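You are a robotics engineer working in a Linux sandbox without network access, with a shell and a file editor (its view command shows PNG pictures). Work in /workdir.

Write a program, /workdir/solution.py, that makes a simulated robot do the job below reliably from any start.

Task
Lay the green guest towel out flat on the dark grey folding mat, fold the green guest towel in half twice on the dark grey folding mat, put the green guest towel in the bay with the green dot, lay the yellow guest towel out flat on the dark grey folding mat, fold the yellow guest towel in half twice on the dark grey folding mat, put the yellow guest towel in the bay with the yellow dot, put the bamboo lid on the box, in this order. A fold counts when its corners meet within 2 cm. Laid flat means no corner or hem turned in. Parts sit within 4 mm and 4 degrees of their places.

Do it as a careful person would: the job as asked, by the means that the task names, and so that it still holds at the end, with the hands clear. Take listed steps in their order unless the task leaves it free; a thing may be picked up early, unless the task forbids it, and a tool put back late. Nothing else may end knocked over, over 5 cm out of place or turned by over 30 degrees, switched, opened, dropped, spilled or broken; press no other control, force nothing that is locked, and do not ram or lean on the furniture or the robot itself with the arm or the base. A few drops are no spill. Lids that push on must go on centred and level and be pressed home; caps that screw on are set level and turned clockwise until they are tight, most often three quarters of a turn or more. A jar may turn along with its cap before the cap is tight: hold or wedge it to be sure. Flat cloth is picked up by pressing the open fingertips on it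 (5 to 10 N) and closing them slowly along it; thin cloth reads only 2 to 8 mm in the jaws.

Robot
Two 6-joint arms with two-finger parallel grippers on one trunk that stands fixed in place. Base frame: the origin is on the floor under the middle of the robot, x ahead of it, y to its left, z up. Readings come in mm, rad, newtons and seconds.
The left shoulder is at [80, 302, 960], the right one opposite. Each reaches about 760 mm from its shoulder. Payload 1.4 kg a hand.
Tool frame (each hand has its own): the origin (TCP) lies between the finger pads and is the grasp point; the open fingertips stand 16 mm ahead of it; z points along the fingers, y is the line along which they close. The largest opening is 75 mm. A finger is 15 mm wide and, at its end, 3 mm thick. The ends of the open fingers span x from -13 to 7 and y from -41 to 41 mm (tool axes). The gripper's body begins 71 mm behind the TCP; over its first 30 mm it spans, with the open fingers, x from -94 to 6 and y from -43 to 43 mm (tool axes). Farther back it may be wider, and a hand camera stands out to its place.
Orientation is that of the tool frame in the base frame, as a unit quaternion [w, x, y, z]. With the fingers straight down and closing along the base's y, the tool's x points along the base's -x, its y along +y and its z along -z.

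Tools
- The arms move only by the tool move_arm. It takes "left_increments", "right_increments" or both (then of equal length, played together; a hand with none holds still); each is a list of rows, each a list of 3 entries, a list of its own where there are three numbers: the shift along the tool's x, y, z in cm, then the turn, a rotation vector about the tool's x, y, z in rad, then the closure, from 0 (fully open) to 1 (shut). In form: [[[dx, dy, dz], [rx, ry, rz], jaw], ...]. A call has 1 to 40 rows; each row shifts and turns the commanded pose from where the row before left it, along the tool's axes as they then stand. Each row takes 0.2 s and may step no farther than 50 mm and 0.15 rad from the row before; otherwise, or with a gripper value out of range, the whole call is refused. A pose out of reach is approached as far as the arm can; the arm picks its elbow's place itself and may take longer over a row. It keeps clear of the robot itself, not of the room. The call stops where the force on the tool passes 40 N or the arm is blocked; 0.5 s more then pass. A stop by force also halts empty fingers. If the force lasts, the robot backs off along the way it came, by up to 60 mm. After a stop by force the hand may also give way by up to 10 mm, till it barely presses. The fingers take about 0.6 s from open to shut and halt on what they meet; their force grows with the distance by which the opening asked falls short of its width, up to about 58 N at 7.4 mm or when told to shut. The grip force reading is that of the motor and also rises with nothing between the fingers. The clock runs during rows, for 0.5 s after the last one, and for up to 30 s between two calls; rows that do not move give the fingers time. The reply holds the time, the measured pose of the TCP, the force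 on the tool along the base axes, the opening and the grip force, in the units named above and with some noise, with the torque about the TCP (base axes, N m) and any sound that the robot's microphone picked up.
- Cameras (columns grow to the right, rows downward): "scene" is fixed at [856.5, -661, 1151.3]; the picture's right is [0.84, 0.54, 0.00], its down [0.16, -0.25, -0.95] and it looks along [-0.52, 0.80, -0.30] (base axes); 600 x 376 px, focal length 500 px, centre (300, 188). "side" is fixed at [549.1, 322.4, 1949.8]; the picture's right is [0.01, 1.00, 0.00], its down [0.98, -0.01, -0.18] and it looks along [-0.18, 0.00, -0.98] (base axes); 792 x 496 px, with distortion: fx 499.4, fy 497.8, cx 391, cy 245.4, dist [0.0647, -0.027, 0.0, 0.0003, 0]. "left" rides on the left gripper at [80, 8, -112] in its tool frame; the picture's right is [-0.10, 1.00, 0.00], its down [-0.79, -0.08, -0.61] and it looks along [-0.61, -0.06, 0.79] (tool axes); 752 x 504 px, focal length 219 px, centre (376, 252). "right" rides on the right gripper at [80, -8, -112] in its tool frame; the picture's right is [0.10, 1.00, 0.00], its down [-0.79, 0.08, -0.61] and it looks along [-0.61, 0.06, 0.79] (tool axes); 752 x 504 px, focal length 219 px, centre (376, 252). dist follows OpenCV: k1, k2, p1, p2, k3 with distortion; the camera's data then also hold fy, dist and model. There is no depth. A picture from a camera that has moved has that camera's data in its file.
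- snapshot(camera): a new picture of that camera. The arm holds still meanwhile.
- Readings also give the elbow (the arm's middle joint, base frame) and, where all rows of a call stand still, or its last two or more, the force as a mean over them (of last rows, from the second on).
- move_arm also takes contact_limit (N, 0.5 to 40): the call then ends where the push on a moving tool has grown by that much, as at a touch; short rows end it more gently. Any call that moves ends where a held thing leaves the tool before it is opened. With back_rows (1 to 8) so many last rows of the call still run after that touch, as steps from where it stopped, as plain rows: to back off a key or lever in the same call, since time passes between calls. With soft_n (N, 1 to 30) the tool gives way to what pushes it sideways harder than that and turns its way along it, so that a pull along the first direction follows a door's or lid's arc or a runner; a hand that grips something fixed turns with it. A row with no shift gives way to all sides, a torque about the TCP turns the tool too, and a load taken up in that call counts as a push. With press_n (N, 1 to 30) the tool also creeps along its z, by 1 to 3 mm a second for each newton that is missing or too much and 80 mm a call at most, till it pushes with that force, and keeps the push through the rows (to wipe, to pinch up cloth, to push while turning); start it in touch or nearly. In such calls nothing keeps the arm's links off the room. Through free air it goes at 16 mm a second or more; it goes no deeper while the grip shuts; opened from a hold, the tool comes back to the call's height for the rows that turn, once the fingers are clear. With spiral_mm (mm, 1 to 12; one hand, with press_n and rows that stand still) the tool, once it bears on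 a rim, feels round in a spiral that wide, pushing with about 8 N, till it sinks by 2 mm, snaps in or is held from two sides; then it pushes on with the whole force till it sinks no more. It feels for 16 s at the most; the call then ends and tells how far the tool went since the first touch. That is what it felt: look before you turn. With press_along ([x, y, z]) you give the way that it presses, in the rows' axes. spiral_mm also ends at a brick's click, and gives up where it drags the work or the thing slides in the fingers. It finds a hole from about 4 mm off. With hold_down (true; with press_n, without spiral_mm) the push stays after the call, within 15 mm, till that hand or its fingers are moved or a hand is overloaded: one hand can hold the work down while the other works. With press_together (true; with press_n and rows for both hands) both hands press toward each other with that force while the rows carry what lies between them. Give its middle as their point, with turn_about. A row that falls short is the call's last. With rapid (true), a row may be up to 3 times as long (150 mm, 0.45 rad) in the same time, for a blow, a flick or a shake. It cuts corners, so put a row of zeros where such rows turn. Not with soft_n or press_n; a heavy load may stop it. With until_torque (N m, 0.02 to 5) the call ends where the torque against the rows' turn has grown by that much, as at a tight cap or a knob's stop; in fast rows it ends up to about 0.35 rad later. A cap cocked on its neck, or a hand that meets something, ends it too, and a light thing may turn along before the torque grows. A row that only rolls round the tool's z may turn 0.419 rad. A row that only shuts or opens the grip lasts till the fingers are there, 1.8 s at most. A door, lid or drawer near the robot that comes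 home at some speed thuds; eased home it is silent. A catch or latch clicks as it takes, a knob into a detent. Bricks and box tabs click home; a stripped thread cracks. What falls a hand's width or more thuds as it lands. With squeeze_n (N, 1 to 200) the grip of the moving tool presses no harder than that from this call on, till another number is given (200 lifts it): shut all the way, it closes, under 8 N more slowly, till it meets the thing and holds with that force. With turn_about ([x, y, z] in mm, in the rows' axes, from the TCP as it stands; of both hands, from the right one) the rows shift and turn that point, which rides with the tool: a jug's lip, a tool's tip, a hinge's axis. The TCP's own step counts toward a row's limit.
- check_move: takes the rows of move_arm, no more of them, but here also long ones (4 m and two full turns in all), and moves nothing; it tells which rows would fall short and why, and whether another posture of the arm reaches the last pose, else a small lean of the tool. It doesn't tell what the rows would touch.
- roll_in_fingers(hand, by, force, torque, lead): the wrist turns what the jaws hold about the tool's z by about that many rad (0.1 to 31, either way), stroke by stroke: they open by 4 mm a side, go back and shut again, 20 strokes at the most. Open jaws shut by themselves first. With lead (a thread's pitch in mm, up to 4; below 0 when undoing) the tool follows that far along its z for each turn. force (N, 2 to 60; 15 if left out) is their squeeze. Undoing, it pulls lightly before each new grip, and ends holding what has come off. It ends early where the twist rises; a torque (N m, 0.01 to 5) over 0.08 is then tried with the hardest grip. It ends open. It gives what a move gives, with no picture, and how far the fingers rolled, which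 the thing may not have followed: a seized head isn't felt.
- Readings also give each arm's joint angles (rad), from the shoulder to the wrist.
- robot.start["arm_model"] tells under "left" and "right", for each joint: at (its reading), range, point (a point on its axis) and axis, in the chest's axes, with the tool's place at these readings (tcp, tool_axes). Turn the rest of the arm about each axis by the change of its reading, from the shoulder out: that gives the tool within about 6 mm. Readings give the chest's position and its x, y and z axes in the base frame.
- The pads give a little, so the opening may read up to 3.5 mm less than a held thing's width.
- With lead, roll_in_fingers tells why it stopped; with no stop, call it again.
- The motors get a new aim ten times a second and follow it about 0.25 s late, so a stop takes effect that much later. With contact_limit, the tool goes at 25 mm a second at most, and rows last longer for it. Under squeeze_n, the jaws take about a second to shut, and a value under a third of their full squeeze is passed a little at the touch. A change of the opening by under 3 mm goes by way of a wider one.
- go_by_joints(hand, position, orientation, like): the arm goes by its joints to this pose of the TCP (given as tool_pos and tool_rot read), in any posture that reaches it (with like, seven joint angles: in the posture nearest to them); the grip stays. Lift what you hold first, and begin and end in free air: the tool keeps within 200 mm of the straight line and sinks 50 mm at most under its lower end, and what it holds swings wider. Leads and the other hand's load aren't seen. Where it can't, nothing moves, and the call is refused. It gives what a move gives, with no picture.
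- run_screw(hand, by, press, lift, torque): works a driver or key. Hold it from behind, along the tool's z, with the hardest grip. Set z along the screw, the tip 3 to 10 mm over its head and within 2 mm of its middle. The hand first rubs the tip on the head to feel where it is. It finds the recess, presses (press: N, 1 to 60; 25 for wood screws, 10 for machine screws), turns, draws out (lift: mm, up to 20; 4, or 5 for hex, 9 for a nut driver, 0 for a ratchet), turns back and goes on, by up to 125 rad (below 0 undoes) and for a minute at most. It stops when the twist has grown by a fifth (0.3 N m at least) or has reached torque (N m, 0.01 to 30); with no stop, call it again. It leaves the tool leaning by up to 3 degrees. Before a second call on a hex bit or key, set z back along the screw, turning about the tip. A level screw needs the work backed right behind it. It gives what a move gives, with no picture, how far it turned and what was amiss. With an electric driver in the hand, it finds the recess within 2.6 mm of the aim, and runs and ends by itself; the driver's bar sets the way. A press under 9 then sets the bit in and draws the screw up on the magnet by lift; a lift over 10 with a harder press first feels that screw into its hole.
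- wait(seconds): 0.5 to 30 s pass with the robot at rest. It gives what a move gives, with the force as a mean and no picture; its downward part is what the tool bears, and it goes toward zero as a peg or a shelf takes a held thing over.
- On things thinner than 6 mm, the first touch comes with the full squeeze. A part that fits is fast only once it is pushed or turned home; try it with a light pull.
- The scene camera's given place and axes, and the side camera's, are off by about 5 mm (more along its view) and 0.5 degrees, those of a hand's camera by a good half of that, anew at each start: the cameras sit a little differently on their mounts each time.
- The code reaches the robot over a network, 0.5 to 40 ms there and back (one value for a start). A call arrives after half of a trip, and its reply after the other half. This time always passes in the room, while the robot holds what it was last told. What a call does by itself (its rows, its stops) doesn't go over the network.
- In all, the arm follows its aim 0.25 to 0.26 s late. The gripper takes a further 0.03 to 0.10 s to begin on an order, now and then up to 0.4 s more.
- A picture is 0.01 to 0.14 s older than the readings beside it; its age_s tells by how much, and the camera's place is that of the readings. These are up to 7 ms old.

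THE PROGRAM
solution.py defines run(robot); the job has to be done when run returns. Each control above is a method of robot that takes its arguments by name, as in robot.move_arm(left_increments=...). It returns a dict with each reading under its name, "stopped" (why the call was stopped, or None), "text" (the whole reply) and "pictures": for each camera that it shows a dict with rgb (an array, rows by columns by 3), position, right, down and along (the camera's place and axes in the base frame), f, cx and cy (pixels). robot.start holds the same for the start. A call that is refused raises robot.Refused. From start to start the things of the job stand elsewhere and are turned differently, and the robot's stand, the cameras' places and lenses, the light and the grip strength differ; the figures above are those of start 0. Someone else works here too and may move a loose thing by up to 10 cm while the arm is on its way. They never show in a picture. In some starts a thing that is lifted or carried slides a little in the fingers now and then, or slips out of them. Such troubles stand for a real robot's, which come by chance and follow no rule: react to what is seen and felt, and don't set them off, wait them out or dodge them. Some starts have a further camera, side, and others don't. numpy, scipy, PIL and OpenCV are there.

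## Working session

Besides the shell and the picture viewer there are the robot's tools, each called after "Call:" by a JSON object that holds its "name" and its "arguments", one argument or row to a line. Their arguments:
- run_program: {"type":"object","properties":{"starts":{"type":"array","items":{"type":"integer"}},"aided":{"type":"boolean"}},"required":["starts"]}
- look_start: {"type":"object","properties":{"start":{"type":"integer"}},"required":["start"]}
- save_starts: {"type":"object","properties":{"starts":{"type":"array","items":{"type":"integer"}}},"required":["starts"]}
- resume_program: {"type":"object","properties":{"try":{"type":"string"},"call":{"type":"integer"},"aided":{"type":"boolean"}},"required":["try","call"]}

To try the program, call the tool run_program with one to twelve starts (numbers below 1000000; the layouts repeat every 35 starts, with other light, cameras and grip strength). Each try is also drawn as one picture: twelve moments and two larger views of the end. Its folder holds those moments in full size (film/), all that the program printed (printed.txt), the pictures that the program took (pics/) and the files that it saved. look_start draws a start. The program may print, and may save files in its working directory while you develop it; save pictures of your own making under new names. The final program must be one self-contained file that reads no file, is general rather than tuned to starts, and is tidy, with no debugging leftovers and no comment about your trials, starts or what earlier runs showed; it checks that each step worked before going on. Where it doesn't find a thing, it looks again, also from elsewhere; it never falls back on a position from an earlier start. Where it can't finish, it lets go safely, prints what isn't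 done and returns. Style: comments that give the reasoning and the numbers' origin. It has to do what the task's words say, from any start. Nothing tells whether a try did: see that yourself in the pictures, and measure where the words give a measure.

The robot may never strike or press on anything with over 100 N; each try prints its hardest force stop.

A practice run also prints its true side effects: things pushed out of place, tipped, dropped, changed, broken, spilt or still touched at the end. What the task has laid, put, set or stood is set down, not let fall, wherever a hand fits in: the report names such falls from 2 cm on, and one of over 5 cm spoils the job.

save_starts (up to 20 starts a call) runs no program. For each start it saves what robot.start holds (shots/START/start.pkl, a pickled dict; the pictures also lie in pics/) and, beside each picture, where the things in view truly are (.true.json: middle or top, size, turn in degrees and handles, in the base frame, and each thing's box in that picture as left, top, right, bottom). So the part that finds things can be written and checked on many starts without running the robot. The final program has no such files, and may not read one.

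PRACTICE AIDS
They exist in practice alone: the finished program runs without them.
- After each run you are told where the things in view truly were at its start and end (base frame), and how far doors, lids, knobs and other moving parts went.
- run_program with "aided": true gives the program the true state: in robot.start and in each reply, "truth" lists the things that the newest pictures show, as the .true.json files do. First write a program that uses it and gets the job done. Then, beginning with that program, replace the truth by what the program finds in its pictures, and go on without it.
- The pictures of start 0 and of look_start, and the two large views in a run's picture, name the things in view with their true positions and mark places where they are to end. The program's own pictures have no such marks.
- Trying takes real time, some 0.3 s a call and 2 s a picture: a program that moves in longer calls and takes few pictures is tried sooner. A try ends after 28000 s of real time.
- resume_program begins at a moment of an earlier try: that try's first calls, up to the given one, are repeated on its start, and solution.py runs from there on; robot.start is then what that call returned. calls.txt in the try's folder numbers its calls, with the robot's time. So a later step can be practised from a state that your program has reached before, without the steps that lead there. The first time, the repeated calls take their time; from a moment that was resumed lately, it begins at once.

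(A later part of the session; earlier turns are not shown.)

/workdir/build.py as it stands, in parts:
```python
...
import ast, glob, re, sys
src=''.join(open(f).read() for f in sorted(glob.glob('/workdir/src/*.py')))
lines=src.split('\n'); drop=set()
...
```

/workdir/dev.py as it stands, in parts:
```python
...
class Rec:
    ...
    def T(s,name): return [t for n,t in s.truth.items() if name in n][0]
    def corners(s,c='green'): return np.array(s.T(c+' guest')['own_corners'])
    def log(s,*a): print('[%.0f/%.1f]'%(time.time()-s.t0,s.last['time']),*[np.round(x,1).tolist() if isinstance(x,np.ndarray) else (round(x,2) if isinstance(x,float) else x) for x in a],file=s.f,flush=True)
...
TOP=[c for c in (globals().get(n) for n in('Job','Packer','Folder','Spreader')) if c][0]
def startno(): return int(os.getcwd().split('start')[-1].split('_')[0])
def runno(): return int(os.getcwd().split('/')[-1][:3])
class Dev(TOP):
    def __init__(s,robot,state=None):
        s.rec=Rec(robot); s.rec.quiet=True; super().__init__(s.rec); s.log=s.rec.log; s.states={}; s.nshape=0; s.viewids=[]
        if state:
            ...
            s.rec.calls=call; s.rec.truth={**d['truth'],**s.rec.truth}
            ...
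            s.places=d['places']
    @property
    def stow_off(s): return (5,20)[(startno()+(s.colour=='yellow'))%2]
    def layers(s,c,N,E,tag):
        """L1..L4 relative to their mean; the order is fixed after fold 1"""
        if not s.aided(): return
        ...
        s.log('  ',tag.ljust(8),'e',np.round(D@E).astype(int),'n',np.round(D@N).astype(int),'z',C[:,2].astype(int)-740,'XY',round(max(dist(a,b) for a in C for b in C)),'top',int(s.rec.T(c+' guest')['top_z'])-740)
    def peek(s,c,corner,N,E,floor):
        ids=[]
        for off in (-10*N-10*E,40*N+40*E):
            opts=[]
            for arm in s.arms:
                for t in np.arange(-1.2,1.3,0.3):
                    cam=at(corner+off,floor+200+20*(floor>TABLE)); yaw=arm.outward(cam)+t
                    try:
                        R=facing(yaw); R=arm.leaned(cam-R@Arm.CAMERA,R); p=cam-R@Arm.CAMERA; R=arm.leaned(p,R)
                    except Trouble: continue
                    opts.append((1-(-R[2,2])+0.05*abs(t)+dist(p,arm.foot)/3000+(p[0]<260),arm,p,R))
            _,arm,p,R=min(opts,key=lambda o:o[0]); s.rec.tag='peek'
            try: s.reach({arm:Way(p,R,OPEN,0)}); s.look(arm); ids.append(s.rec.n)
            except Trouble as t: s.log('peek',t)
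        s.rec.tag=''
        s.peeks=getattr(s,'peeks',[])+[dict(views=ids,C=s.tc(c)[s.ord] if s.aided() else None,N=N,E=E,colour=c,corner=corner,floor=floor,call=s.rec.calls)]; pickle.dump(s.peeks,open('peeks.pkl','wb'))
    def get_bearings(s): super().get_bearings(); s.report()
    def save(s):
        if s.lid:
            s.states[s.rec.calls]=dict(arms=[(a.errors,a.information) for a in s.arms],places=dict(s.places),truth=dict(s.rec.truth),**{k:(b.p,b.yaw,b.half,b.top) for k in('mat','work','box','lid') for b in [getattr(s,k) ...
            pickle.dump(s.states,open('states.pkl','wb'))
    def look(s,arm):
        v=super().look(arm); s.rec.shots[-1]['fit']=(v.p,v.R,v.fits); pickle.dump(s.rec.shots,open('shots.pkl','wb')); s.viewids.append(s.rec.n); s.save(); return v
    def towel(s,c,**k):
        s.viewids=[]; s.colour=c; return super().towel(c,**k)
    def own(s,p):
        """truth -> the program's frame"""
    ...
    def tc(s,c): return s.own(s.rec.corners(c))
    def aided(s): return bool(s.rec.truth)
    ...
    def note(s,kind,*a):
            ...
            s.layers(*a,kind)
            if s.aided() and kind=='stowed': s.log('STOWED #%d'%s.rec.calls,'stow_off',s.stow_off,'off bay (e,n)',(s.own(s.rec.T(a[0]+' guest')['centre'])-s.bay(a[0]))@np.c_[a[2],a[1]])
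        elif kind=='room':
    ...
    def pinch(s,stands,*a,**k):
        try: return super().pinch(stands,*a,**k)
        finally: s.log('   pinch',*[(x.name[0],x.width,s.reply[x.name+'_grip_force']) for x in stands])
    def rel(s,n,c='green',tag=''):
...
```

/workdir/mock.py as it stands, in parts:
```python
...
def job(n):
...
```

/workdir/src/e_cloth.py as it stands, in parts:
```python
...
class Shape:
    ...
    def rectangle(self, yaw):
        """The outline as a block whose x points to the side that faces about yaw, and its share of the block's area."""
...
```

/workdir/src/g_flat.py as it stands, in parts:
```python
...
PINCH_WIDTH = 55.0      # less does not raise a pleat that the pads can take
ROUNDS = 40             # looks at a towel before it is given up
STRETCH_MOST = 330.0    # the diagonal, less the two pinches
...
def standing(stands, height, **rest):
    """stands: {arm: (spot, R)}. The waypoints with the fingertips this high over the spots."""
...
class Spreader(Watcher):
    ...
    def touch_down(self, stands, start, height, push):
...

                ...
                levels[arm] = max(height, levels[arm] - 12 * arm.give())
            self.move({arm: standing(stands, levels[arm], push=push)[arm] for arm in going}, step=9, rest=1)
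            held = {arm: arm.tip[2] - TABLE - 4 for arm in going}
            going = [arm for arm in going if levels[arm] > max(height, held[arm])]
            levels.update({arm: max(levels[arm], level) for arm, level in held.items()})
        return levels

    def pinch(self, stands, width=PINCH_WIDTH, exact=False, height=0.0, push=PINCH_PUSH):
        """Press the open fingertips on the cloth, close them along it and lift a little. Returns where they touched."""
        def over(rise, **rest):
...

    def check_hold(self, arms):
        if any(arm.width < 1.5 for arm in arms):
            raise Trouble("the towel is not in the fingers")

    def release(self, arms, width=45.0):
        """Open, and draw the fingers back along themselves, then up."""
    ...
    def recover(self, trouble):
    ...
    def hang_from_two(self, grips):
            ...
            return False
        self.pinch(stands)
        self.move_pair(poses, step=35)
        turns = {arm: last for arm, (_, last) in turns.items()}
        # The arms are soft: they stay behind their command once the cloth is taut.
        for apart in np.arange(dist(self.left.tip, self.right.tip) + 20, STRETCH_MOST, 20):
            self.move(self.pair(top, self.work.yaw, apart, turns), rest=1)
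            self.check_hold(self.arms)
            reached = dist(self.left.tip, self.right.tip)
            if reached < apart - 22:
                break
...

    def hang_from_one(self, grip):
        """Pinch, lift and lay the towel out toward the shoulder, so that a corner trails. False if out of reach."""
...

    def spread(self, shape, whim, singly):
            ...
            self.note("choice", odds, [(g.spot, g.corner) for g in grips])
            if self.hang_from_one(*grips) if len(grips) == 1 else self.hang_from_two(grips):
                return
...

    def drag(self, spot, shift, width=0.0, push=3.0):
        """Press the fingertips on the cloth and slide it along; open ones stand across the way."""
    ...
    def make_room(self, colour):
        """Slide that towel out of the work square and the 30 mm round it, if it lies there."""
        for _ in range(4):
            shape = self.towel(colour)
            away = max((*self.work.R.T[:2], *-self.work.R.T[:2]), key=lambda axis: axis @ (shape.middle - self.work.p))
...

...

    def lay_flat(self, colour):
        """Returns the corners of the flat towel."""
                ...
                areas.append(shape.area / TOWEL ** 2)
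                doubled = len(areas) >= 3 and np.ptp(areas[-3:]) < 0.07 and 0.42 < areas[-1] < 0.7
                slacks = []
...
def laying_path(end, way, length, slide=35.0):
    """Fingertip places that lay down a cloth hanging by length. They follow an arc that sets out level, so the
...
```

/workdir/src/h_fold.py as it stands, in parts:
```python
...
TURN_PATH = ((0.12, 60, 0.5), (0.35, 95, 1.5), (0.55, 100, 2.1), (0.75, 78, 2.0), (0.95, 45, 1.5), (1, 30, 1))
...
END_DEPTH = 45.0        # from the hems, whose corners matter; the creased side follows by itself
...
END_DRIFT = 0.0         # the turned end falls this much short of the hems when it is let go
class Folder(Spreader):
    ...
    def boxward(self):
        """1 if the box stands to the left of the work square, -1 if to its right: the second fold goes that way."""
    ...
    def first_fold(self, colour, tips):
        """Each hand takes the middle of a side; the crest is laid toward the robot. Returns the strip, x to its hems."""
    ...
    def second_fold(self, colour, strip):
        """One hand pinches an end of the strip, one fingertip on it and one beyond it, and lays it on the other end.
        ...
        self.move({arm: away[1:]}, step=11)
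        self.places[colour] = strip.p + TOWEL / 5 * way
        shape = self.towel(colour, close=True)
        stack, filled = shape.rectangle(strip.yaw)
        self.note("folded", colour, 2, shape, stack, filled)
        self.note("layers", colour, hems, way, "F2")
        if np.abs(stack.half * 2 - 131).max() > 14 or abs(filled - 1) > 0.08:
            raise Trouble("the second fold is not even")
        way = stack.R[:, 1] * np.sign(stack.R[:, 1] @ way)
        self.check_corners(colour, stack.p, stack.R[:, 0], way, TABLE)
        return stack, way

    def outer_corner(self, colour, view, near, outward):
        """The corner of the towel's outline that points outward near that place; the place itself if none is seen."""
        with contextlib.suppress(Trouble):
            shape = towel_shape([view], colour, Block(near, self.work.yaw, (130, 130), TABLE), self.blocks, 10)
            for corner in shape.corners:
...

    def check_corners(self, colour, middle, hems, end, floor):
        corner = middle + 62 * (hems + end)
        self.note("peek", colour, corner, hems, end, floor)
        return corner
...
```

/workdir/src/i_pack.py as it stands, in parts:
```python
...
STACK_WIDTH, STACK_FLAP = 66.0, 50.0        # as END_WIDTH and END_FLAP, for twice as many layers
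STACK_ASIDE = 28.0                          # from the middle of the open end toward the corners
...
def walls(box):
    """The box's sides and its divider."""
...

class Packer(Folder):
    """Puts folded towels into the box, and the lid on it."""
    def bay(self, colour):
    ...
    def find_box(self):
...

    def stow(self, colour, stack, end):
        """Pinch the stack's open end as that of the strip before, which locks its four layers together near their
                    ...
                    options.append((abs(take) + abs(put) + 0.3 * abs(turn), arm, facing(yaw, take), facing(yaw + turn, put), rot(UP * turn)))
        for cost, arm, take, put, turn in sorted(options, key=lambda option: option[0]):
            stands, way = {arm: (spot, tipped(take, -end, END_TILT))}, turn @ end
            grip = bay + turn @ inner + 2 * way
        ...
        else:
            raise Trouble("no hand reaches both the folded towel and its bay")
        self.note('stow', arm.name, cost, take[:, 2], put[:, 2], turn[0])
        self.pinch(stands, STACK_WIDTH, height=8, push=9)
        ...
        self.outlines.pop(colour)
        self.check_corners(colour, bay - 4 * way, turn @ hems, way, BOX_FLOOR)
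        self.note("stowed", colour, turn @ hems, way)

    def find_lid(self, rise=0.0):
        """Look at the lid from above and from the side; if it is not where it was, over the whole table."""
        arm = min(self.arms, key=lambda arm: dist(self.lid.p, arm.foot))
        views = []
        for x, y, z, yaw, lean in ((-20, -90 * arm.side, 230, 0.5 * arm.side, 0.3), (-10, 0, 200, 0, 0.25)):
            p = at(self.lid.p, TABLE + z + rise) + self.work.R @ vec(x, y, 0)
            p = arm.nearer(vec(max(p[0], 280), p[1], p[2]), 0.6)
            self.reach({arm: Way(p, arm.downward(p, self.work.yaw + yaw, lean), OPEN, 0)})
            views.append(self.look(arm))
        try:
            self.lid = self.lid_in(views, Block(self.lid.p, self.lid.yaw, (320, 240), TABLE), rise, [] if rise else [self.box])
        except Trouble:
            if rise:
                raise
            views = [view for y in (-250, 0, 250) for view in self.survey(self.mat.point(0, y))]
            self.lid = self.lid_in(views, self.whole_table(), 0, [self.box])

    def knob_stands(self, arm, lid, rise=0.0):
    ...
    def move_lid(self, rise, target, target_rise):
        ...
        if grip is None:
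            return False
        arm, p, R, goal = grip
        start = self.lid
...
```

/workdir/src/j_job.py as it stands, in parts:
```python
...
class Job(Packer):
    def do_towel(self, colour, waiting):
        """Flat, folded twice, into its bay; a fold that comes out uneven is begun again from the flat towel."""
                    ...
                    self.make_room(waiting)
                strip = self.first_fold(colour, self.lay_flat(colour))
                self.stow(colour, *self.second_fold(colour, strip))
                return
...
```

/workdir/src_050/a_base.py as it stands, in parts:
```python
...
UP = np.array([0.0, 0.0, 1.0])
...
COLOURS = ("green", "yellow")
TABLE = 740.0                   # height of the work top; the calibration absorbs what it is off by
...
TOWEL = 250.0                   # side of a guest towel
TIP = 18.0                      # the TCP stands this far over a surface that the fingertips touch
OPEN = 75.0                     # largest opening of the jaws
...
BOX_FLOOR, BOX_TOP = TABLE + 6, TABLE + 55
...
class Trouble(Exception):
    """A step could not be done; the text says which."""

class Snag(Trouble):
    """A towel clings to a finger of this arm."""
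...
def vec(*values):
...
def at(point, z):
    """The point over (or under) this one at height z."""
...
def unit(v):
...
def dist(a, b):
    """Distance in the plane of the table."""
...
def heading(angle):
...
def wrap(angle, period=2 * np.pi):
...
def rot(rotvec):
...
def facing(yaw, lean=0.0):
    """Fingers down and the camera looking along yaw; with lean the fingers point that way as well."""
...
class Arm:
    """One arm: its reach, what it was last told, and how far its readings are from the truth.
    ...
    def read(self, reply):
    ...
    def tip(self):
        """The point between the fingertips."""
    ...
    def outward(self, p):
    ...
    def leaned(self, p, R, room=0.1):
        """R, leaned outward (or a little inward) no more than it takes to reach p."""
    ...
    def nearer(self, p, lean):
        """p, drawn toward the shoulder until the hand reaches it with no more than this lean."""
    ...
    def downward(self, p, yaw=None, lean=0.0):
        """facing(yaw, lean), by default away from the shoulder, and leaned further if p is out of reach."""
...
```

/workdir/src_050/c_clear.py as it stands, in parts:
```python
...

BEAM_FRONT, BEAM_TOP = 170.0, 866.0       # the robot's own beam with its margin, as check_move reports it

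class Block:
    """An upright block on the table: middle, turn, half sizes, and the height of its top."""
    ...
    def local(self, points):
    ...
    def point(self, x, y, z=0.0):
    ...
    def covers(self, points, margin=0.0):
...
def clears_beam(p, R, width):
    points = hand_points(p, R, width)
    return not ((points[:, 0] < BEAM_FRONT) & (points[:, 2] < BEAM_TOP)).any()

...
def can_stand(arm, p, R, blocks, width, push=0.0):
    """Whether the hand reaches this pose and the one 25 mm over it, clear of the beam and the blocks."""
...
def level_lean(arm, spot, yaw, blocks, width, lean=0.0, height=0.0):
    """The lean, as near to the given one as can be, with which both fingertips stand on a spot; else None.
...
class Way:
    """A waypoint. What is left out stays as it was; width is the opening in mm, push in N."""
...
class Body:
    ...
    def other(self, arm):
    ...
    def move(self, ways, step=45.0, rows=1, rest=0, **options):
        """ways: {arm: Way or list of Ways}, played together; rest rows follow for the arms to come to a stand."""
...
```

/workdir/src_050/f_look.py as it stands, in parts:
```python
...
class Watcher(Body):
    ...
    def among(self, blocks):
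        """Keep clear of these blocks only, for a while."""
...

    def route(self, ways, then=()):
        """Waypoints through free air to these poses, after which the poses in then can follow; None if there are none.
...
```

```bash
cd /workdir; python - <<'EOF'
def sub(p,a,b,n=1):
    p='/workdir/src/'+p; s=open(p).read(); assert s.count(a)>=1,(p,a); open(p,'w').write(s.replace(a,b))
# force stop while touching down
sub('g_flat.py','''            self.move({arm: standing(stands, levels[arm], push=push)[arm] for arm in going}, step=9, rest=1)
            held =''','''            try:
                self.move({arm: standing(stands, levels[arm], push=push)[arm] for arm in going}, step=9, rest=1)
            except Trouble as trouble:
                # After a stop by force the hand barely presses: it takes up the push again where it is.
                self.note("touch", str(trouble))
                levels.update({arm: max(levels[arm], min(arm.tip[2] - TABLE - 2, levels[arm] + 12)) for arm in going})
                self.move({arm: standing(stands, levels[arm], push=push)[arm] for arm in going}, step=9, rest=1)
            held =''')
sub('g_flat.py','''    def check_hold(self, arms):''','''    def peel(self, stands, height=0.0):
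        """Pinch the top layer only. The pleats of lower layers are lower, so the narrowest pinch that holds is taken."""
        for width in PEEL_WIDTHS[:-1]:
            with contextlib.suppress(Slip):
                return self.pinch(stands, width, height=height, push=5)
        return self.pinch(stands, PEEL_WIDTHS[-1], height=height)

    def check_hold(self, arms):''')
sub('g_flat.py','raise Trouble("the towel is not in the fingers")','raise Slip("the towel is not in the fingers")')
sub('a_base.py','''class Snag(Trouble):''','''class Slip(Trouble):
    """The fingers have missed or lost a towel."""


class Snag(Trouble):''')
sub('g_flat.py','ROUNDS = 40 ','PEEL_WIDTHS = (24.0, 31.0, 38.0, 45.0, PINCH_WIDTH)\nROUNDS = 40 ')
sub('g_flat.py','def hang_from_one(self, grip):','def hang_from_one(self, grip, layered):')
sub('g_flat.py','''        self.pinch(stands)
        way = -heading(self.work.yaw - arm.side * 0.9)
        path = [at(grip.spot, TABLE + 200)] + laying_path(self.work.p + 130 * way, way, 310, slide=10)
        path = [arm.nearer(p + TIP * UP, 1.1) for p in path]
        self.move({arm: [Way(p, arm.downward(p)) for p in path]}, step=35)
        self.check_hold([arm])
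        self.release([arm])
        return True
''','''        (self.peel if layered else self.pinch)(stands)
        self.trail(arm)
        return True

    def trail(self, arm):
        """Lift what the hand holds and lay it out toward the shoulder."""
        way = -heading(self.work.yaw - arm.side * 0.9)
        rise = 300 if self.box.covers(arm.tip) else 200
        path = [at(arm.tip, TABLE + rise)] + laying_path(self.work.p + 130 * way, way, 310, slide=10)
        path = [arm.nearer(p + TIP * UP, 1.1) for p in path]
        self.move({arm: [Way(p, arm.downward(p)) for p in path]}, step=35)
        self.check_hold([arm])
        self.release([arm])
''')
sub('g_flat.py','if self.hang_from_one(*grips) if len(grips) == 1','if self.hang_from_one(*grips, singly) if len(grips) == 1')
sub('g_flat.py','''                doubled = len(areas) >= 3 and np.ptp(areas[-3:]) < 0.07 and 0.42 < areas[-1] < 0.7''','''                doubled = (len(areas) >= 3 and np.ptp(areas[-3:]) < 0.07 and areas[-1] < 0.7) or (folded and len(areas) == 1)''')
sub('g_flat.py','def lay_flat(self, colour):','def lay_flat(self, colour, folded=False):')
# looking straight down on a point
sub('f_look.py','''    def route(self, ways, then=()):''','''    def peer(self, target, offset, height):
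        """A picture of the target by whichever hand best holds its camera this high over a place offset from it."""
        eye = at(target + offset, TABLE + height)
        options = []
        for arm, turn in itertools.product(self.arms, np.arange(-1.8, 1.9, 0.3)):
            yaw = arm.outward(eye) + turn
            for lean in np.arange(-0.3, 0.5, 0.1):
                R = facing(yaw, lean)
                p = eye - R @ Arm.CAMERA
                ahead, _, depth = (target - eye) @ R * (-1, 1, 1)
                # The picture begins 0.19 rad short of the tool's z, and the fingers hide it from 0.55 rad on.
                seen = np.arctan2(ahead, depth)
                if 0.08 < seen < 0.42 and can_stand(arm, p, R, self.blocks, OPEN):
                    options.append((abs(seen - 0.25) + 0.1 * abs(turn) + dist(p, arm.foot) / 2000, arm, Way(p, R, OPEN, 0)))
        for _, arm, way in sorted(options, key=lambda option: option[0])[:12:2]:
            if route := self.route({arm: way}):
                self.move(route, rest=1)
                return self.look(arm)
        raise Trouble("no camera can be held over the folded towel")

    def route(self, ways, then=()):''')
# second fold: the judgement moves to check_stack
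sub('h_fold.py','''        self.places[colour] = strip.p + TOWEL / 5 * way
        shape = self.towel(colour, close=True)
        stack, filled = shape.rectangle(strip.yaw)
        self.note("folded", colour, 2, shape, stack, filled)
        self.note("layers", colour, hems, way, "F2")
        if np.abs(stack.half * 2 - 131).max() > 14 or abs(filled - 1) > 0.08:
            raise Trouble("the second fold is not even")
        way = stack.R[:, 1] * np.sign(stack.R[:, 1] @ way)
        self.check_corners(colour, stack.p, stack.R[:, 0], way, TABLE)
        return stack, way
''','''        self.places[colour] = strip.p + TOWEL / 5 * way
        self.resting = resting
        return self.find_stack(colour, strip.yaw, way)

    def find_stack(self, colour, yaw, way):
        shape = self.towel(colour, close=True)
        stack, filled = shape.rectangle(yaw)
        way = stack.R[:, 1] * np.sign(stack.R[:, 1] @ way)
        self.note("folded", colour, 2, shape, stack, filled)
        self.note("layers", colour, stack.R[:, 0], way, "F2")
        self.check_corners(colour, stack.p + stack.half[0] * stack.R[:, 0] + stack.half[1] * way, stack.R[:, 0], way, TABLE)
        if np.abs(stack.half * 2 - 131).max() > 25 or abs(filled - 1) > 0.14:
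            raise Trouble("the second fold is not even")
        return stack, way
''')
sub('h_fold.py','''    def check_corners(self, colour, middle, hems, end, floor):
        corner = middle + 62 * (hems + end)
''','''    def check_corners(self, colour, corner, hems, end, floor):
''')
sub('i_pack.py','self.check_corners(colour, bay - 4 * way, turn @ hems, way, BOX_FLOOR)\n        self.note("stowed", colour, turn @ hems, way)\n','''self.note("stowed", colour, turn @ hems, way)
        self.stowed = turn @ hems, way
        self.check_corners(colour, bay + 62 * (way + turn @ hems), turn @ hems, way, BOX_FLOOR)
        return True

    def take_out(self, colour):
        """Pinch the top layer in the bay, toward its corner, and lay the towel out on the mat."""
        spot = self.bay(colour) + 15 * sum(self.stowed)
        options = [(abs(lean) + dist(spot, arm.foot) / 1000, arm, facing(yaw, lean)) for arm in self.arms
                   for yaw in self.box.yaw + np.arange(4) * np.pi / 2
                   for lean in [level_lean(arm, spot, yaw, walls(self.box), PINCH_WIDTH, 0.1, 12)] if lean is not None]
        if not options:
            raise Trouble("no hand reaches into the bay")
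        _, arm, R = min(options, key=lambda option: option[0])
        with self.among(walls(self.box)):
            self.peel({arm: (spot, R)}, 14)
            self.places[colour] = self.work.p
            self.trail(arm)
''')
sub('i_pack.py','''            raise Trouble("no hand reaches both the folded towel and its bay")
''','''            return False
''')
sub('i_pack.py','''    def stow(self, colour, stack, end):''','''    def put_away(self, colour, stack, end):
        """A stack that no hand can take to its bay from where it lies is first slid toward the middle of the mat."""
        for _ in range(3):
            if self.stow(colour, stack, end):
                return
            self.note("slide")
            way = unit(at(self.mat.p - stack.p, 0) - 60 * heading(self.work.yaw))
            self.drag(stack.p + 20 * way, 40 * way, 50, 5)
            self.places[colour] = stack.p + 40 * way
            stack, end = self.find_stack(colour, stack.yaw, end)
        raise Trouble("no hand reaches both the folded towel and its bay")

    def stow(self, colour, stack, end):''')
sub('j_job.py','''        for _ in range(4):
            try:''','''        folded = False
        for _ in range(4):
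            try:''')
sub('j_job.py','''                strip = self.first_fold(colour, self.lay_flat(colour))
                self.stow(colour, *self.second_fold(colour, strip))''','''                tips = self.lay_flat(colour, folded)
                folded = True
                strip = self.first_fold(colour, tips)
                self.put_away(colour, *self.second_fold(colour, strip))''')
# dev
s=open('/workdir/dev.py').read()
a=s.index('    def peek(s,c,corner'); b=s.index('    def get_bearings')
s=s[:a]+'''    def peek(s,c,corner,N,E,floor):
        ids=[]; offs=[]
        for off in ((0,55,-40) if floor==TABLE else (0,-40)):
            s.rec.tag='peek'
            try: s.peer(at(corner,floor+15)-5*(N+E),off*(N+E),175 if floor==TABLE else 215); ids.append(s.rec.n); offs.append(off)
            except Trouble as t: s.log('peek',off,t)
        s.rec.tag=''
        s.peeks=getattr(s,'peeks',[])+[dict(views=ids,offs=offs,C=s.tc(c)[s.ord] if s.aided() else None,N=N,E=E,colour=c,corner=corner,floor=floor,call=s.rec.calls,resting=s.resting,box=(s.box.p,s.box.yaw))]; pickle.dump(s.peeks,open('peeks.pkl','wb'))
    def call(s,control,**k):
        if time.time()-s.rec.t0>s.cap and all(a.jaw<0.9 for a in s.arms): raise TimeUp()
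        return super().call(control,**k)
    cap=1e9
    def cycle(s,cap):
        s.cap=cap
        try:
            s.get_bearings(); s.do_towel('green','yellow')
            while True:
                s.do_towel('yellow',None); s.log('TAKE OUT')
                try: s.take_out('yellow')
                except Trouble as t:
                    s.recover(t); s.take_out('yellow')
        except TimeUp: s.log('time up')
        except Trouble as t: s.log('GAVE UP',t)
'''+s[b:]
s=s.replace("class Dev(TOP):","class TimeUp(Exception): pass\nclass Dev(TOP):")
s=s.replace("""    @property
    def stow_off(s): return (5,20)[(startno()+(s.colour=='yellow'))%2]
""","").replace("'stow_off',s.stow_off,","")
s=s.replace("""s.bay(a[0]))@np.c_[a[2],a[1]])""","""s.bay(a[0]))@np.c_[a[2],a[1]],'box moved',(s.own(s.rec.T('towel box')['centre'])-s.box.p)@np.c_[a[2],a[1]])""")
s=s.replace("finally: s.log('   pinch',*[","finally: s.log('   pinch',a[0] if a else '',*[")
open('/workdir/dev.py','w').write(s)
EOF
cat > solution.py <<'EOF'
import sys; sys.path.insert(0,'/workdir')
from dev import *
def run(robot): Dev(robot).cycle(2400)
EOF
cat mock.py | head -60; python build.py /tmp/x.py
```

```text
from dev import *
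import vis
class Mock:
    """follows commands exactly; no pictures"""
    class Refused(Exception): pass
    def __init__(s,n):
        s.start=vis.start(n); s.r={k:v for k,v in s.start.items() if k not in('pictures',)}; s.r.update(stopped=None,text=''); s.t=0; s.hold=4.0
    def move_arm(s,**k):
        for h in HANDS:
            rows=k.get(h+'_increments')
            if not rows: continue
            w,x,y,z=s.r[h+'_tool_rot']; R=Rotation.from_quat([x,y,z,w]).as_matrix(); p=vec(*s.r[h+'_tool_pos'])
            for d,t,j in rows: p=p+R@vec(*d)*10; R=R@rot(t)
            x,y,z,w=Rotation.from_matrix(R).as_quat(); s.r[h+'_tool_rot']=[w,x,y,z]; s.r[h+'_tool_pos']=p.tolist(); s.r[h+'_grip_width']=max(75*(1-j),s.hold); n=len(rows)
        s.r['time']+=n*.2+.5
        return dict(s.r)
def job(n):
    m=Mock(n); j=TOP(m); j.note=lambda *a:None
    T=lambda n: vis.truth(m.start,n)
    j.mat=Block(T('folding mat')['top'],np.radians(T('folding mat')['yaw']+90),MAT,TABLE)
    j.box=Block(T('towel box')['centre'],np.radians(T('towel box')['yaw']+90),CASE,BOX_TOP); j.lid=Block(T('lid')['centre'],np.radians(T('lid')['yaw']+90),CASE,TABLE+13); j.blocks=[j.box,j.lid]
    j.work=j.choose_work(np.array(T('yellow g')['centre'])); j.look=lambda a:None
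    return j
1967 lines
```

```bash
cd /workdir; python - <<'EOF'
s=open('mock.py').read()
s=s.replace("; j.blocks=[j.box,j.lid]","").replace("def job(n):","    def check_move(s,**k): return dict(text='')\ndef job(n):")
open('mock.py','w').write(s)
s=open('dev.py').read()
s=s.replace("        except TimeUp: s.log('time up')\n","        except TimeUp: s.log('time up')\n        except (KeyError,ValueError,IndexError,TypeError,AttributeError,NameError): import traceback; s.log(traceback.format_exc())\n")
s=s.replace("    cap=1e9\n","""    cap=1e9; nfold=0
    def second_fold(s,c,strip):
        s.nfold+=1; high=(s.nfold+startno())%2; s.log('VARIANT','high' if high else 'low')
        globals().update(dict(END_DEPTH=45,END_DRIFT=0,TURN_PATH=((0.12,60,0.5),(0.35,95,1.5),(0.55,100,2.1),(0.75,78,2.0),(0.95,45,1.5),(1,30,1))) if high else
                         dict(END_DEPTH=45,END_DRIFT=3,TURN_PATH=((0.12,55,0.3),(0.35,85,0.8),(0.6,85,1.3),(0.85,55,1.3),(1,30,1))))
        return super().second_fold(c,strip)
""")
open('dev.py','w').write(s)
EOF
cat > t7.py <<'EOF'
from mock import *
import time
for n in (1,2,3,16,12,0):
    j=job(n); j.find_box=lambda:None; j.resting=None
    N,E=heading(j.work.yaw),heading(j.work.yaw+np.pi/2)*j.boxward()
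    out=[]
    for x in (440,480):
      for y in (60,100):
        c=j.work.point(x-j.work.p[0],y); stack=Block(c,j.work.yaw,(65,65),TABLE); r=''
        for off in (0,55,-40):
            try: j.peer(at(c+60*(N+E),755),off*(N+E),175); r+='p'
            except Trouble as t: r+='-'
        j.outlines['green']=j.outlines['yellow']=0
        for col in COLOURS:
            t0=time.time()
            try: ok=j.stow(col,stack,E); r+=' S' if ok else ' no'
            except Trouble as t: r+=' '+str(t); ok=False
            if ok:
                for off in (0,-40):
                    try: j.peer(at(j.bay(col)+57*sum(j.stowed),760),off*sum(j.stowed),215); r+='p'
                    except Trouble as t: r+='-'
                try: j.take_out(col); r+='T'
                except Trouble as t: r+=str(t)
        out.append((x,int(j.mat.local(c)[1]),r))
    print(n,out)
EOF
time python t7.py
```

```text
1 [(440, 155, 'ppp SppT S-pT'), (440, 195, 'ppp no no'), (480, 155, 'p-p SppT S-pT'), (480, 195, 'p-p no no')]
2 [(440, 155, 'ppp SppT SppT'), (440, 195, 'ppp no no'), (480, 155, 'p-p SppT SppT'), (480, 195, 'p-p no no')]
3 [(440, 155, 'ppp SppT S-pT'), (440, 195, 'ppp no no'), (480, 155, 'p-p SppT S-pT'), (480, 195, 'p-p no no')]
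16 [(440, 155, 'ppp SppT S-pT'), (440, 195, 'ppp no no'), (480, 155, 'p-p SppT S-pT'), (480, 195, 'p-p no no')]
12 [(440, 165, 'ppp no no'), (440, 205, 'ppp no no'), (480, 165, 'p-p no no'), (480, 205, 'p-p no no')]
0 [(440, 14, 'ppp no SppT'), (440, 14, 'ppp no SppT'), (480, -25, 'ppp no SppT'), (480, -25, 'ppp no SppT')]
real	0m36.308s
user	0m35.880s
sys	0m0.188s
```

```bash
cd /workdir; python - <<'EOF'
def sub(p,a,b,n=1):
    p='/workdir/src/'+p; s=open(p).read(); assert s.count(a)>=1,(p,a); open(p,'w').write(s.replace(a,b))
s=open('src/f_look.py').read()
a=s.index("        for arm, turn in itertools.product(self.arms, np.arange(-1.8"); b=s.index("        for _, arm, way in sorted(options, key=lambda option: option[0])[:12:2]")
s=s[:a]+'''        for arm, turn, lean in itertools.product(self.arms, np.arange(-1.8, 1.9, 0.3), (-0.25, 0, 0.25)):
            with contextlib.suppress(Trouble):
                R = facing(arm.outward(eye) + turn, lean)
                for _ in range(2):
                    R = arm.leaned(eye - R @ Arm.CAMERA, R, room=0.2)
                p = eye - R @ Arm.CAMERA
                behind, beside, depth = (target - eye) @ R
                # The picture begins 0.19 rad short of the tool's z, and the fingers hide it from 0.55 rad on.
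                seen = np.arctan2(-behind, depth)
                if -0.04 < seen < 0.42 and abs(beside) < 0.8 * depth and can_stand(arm, p, R, self.blocks, OPEN):
                    options.append((abs(seen - 0.25) + 0.1 * abs(turn) + dist(p, arm.foot) / 2000, arm, Way(p, R, OPEN, 0)))
'''+s[b:]
open('src/f_look.py','w').write(s)
s=open('src/i_pack.py').read()
a=s.index("    def put_away("); b=s.index("        for cost, arm, take, put, turn in sorted(")
s=s[:a]+'''    def put_away(self, colour, stack, end):
        """A stack that no hand can take to its bay from where it lies is first slid to the nearest place where one can."""
        self.find_box()
        for _ in range(3):
            if self.stow(colour, stack, end):
                return
            shifts = sorted((self.mat.R @ vec(x, y, 0) for x in range(-100, 101, 25) for y in range(-100, 101, 25)), key=np.linalg.norm)
            for shift in shifts[1:]:
                there = Block(stack.p + shift, stack.yaw, stack.half, TABLE)
                if self.mat.covers(there.corners()).all() and self.stow_options(colour, there, end):
                    break
            else:
                break
            self.note("slide", shift)
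            self.drag(stack.p + 20 * unit(shift), shift + 10 * unit(shift), 50, 5)
            self.places[colour] = there.p
            stack, end = self.find_stack(colour, stack.yaw, end)
        raise Trouble("no hand reaches both the folded towel and its bay")

    def stow_options(self, colour, stack, end):
        """Cost, arm, the hand's orientation on the stack and in the bay, and the turn from one to the other."""
        inner = inner_fingertip(stack, end)
        options = []
        for arm, yaw in itertools.product(self.arms, (stack.yaw, stack.yaw + np.pi)):
            take = level_lean(arm, stack.p + inner + STACK_WIDTH / 2 * end, yaw, self.blocks, STACK_WIDTH + 8, 0, 8)
            for quarter in range(4 * (take is not None)):
                turn = wrap(self.box.yaw + quarter * np.pi / 2 - stack.yaw)
                put = level_lean(arm, self.bay(colour) + rot(UP * turn) @ (inner + 20 * end), yaw + turn, walls(self.box), 50, take, 18)
                if put is not None:
                    options.append((abs(take) + abs(put) + 0.3 * abs(turn), arm, facing(yaw, take), facing(yaw + turn, put), rot(UP * turn)))
        return sorted(options, key=lambda option: option[0])

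    def stow(self, colour, stack, end):
        """Pinch the stack's open end as that of the strip before, which locks its four layers together near their
        corners. It hangs from there, and is laid into its bay with the creased side first."""
        bay, hems, inner = self.bay(colour), stack.R[:, 0], inner_fingertip(stack, end)
        spot = stack.p + inner + STACK_WIDTH / 2 * end
'''+s[b:].replace("in sorted(options, key=lambda option: option[0]):\n            stands, way","in self.stow_options(colour, stack, end):\n            stands, way")
s=s.replace('''class Packer(Folder):''','''def inner_fingertip(stack, end):
    """Where it stands on a stack that is to be taken up, from the stack's middle."""
    return (stack.half[1] - STACK_FLAP) * end + STACK_ASIDE * stack.R[:, 0]


class Packer(Folder):''')
open('src/i_pack.py','w').write(s)
EOF
time python t7.py; python - <<'EOF'
from mock import *
j=job(0); print(j.mat.p,np.degrees(j.mat.yaw),j.work.p,np.degrees(j.work.yaw),j.bay('green'),j.bay('yellow'),j.lid.p,j.boxward())
j.find_box=lambda:None; j.resting=None; j.drag=lambda *a:print('drag',a); j.find_stack=lambda *a:1/0
E=heading(j.work.yaw+np.pi/2)*j.boxward()
try: j.put_away('green',Block(j.work.point(40,0)+40*E,j.work.yaw,(65,65),TABLE),E)
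except Exception as e: print(repr(e))
EOF
```

```text
1 [(440, 155, 'ppp SppT S-pT'), (440, 195, 'ppp no no'), (480, 155, 'p-p SppT S-pT'), (480, 195, 'p-p no no')]
2 [(440, 155, 'ppp SppT SppT'), (440, 195, 'ppp no no'), (480, 155, 'ppp SppT SppT'), (480, 195, 'ppp no no')]
3 [(440, 155, 'ppp SppT S-pT'), (440, 195, 'ppp no no'), (480, 155, 'p-p SppT S-pT'), (480, 195, 'p-p no no')]
16 [(440, 155, 'ppp SppT S-pT'), (440, 195, 'ppp no no'), (480, 155, 'p-p SppT S-pT'), (480, 195, 'p-p no no')]
12 [(440, 165, 'ppp no no'), (440, 205, 'ppp no no'), (480, 165, 'ppp no no'), (480, 205, 'ppp no no')]
0 [(440, 14, 'ppp no SppT'), (440, 14, 'ppp no SppT'), (480, -25, 'ppp no SppT'), (480, -25, 'ppp no SppT')]
[431. 368. 740.] 45.0 [469.89087297 385.67766953 740.        ] -45.0 [119.8959236 565.8959236 740.       ] [240.1040764 686.1040764 740.       ] [713. 105. 740.] -1
Trouble('no hand reaches both the folded towel and its bay')
real	1m50.580s
user	1m50.109s
sys	0m0.120s
```

View /workdir/start0/pics/000_side.png

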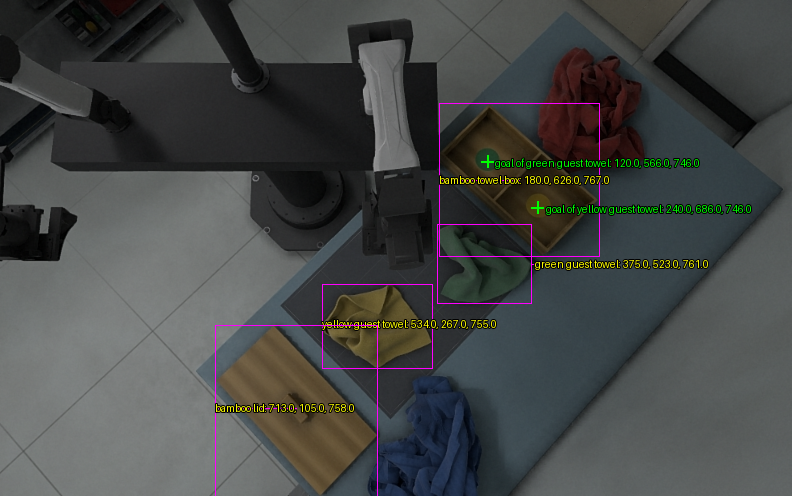

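```bash
cd /workdir; python - <<'EOF'
def sub(p,a,b,n=1):
    p='/workdir/'+p; s=open(p).read(); assert s.count(a)>=1,(p,a); open(p,'w').write(s.replace(a,b))
sub('src/c_clear.py',"BEAM_FRONT, BEAM_TOP = 170.0, 866.0 ","BEAM_FRONT, BEAM_END, BEAM_TOP = 170.0, 430.0, 866.0 ")
sub('src/c_clear.py',"(points[:, 0] < BEAM_FRONT) &","(points[:, 0] < BEAM_FRONT) & (np.abs(points[:, 1]) < BEAM_END) &")
sub('dev.py',"else (0,-40)):","else (0,-20,-50)):\n            if off==-20 and ids: continue")
EOF
cat solution.py; python -c "
from dev import *"
```

```text
import sys; sys.path.insert(0,'/workdir')
from dev import *
def run(robot): Dev(robot).cycle(2400)
```

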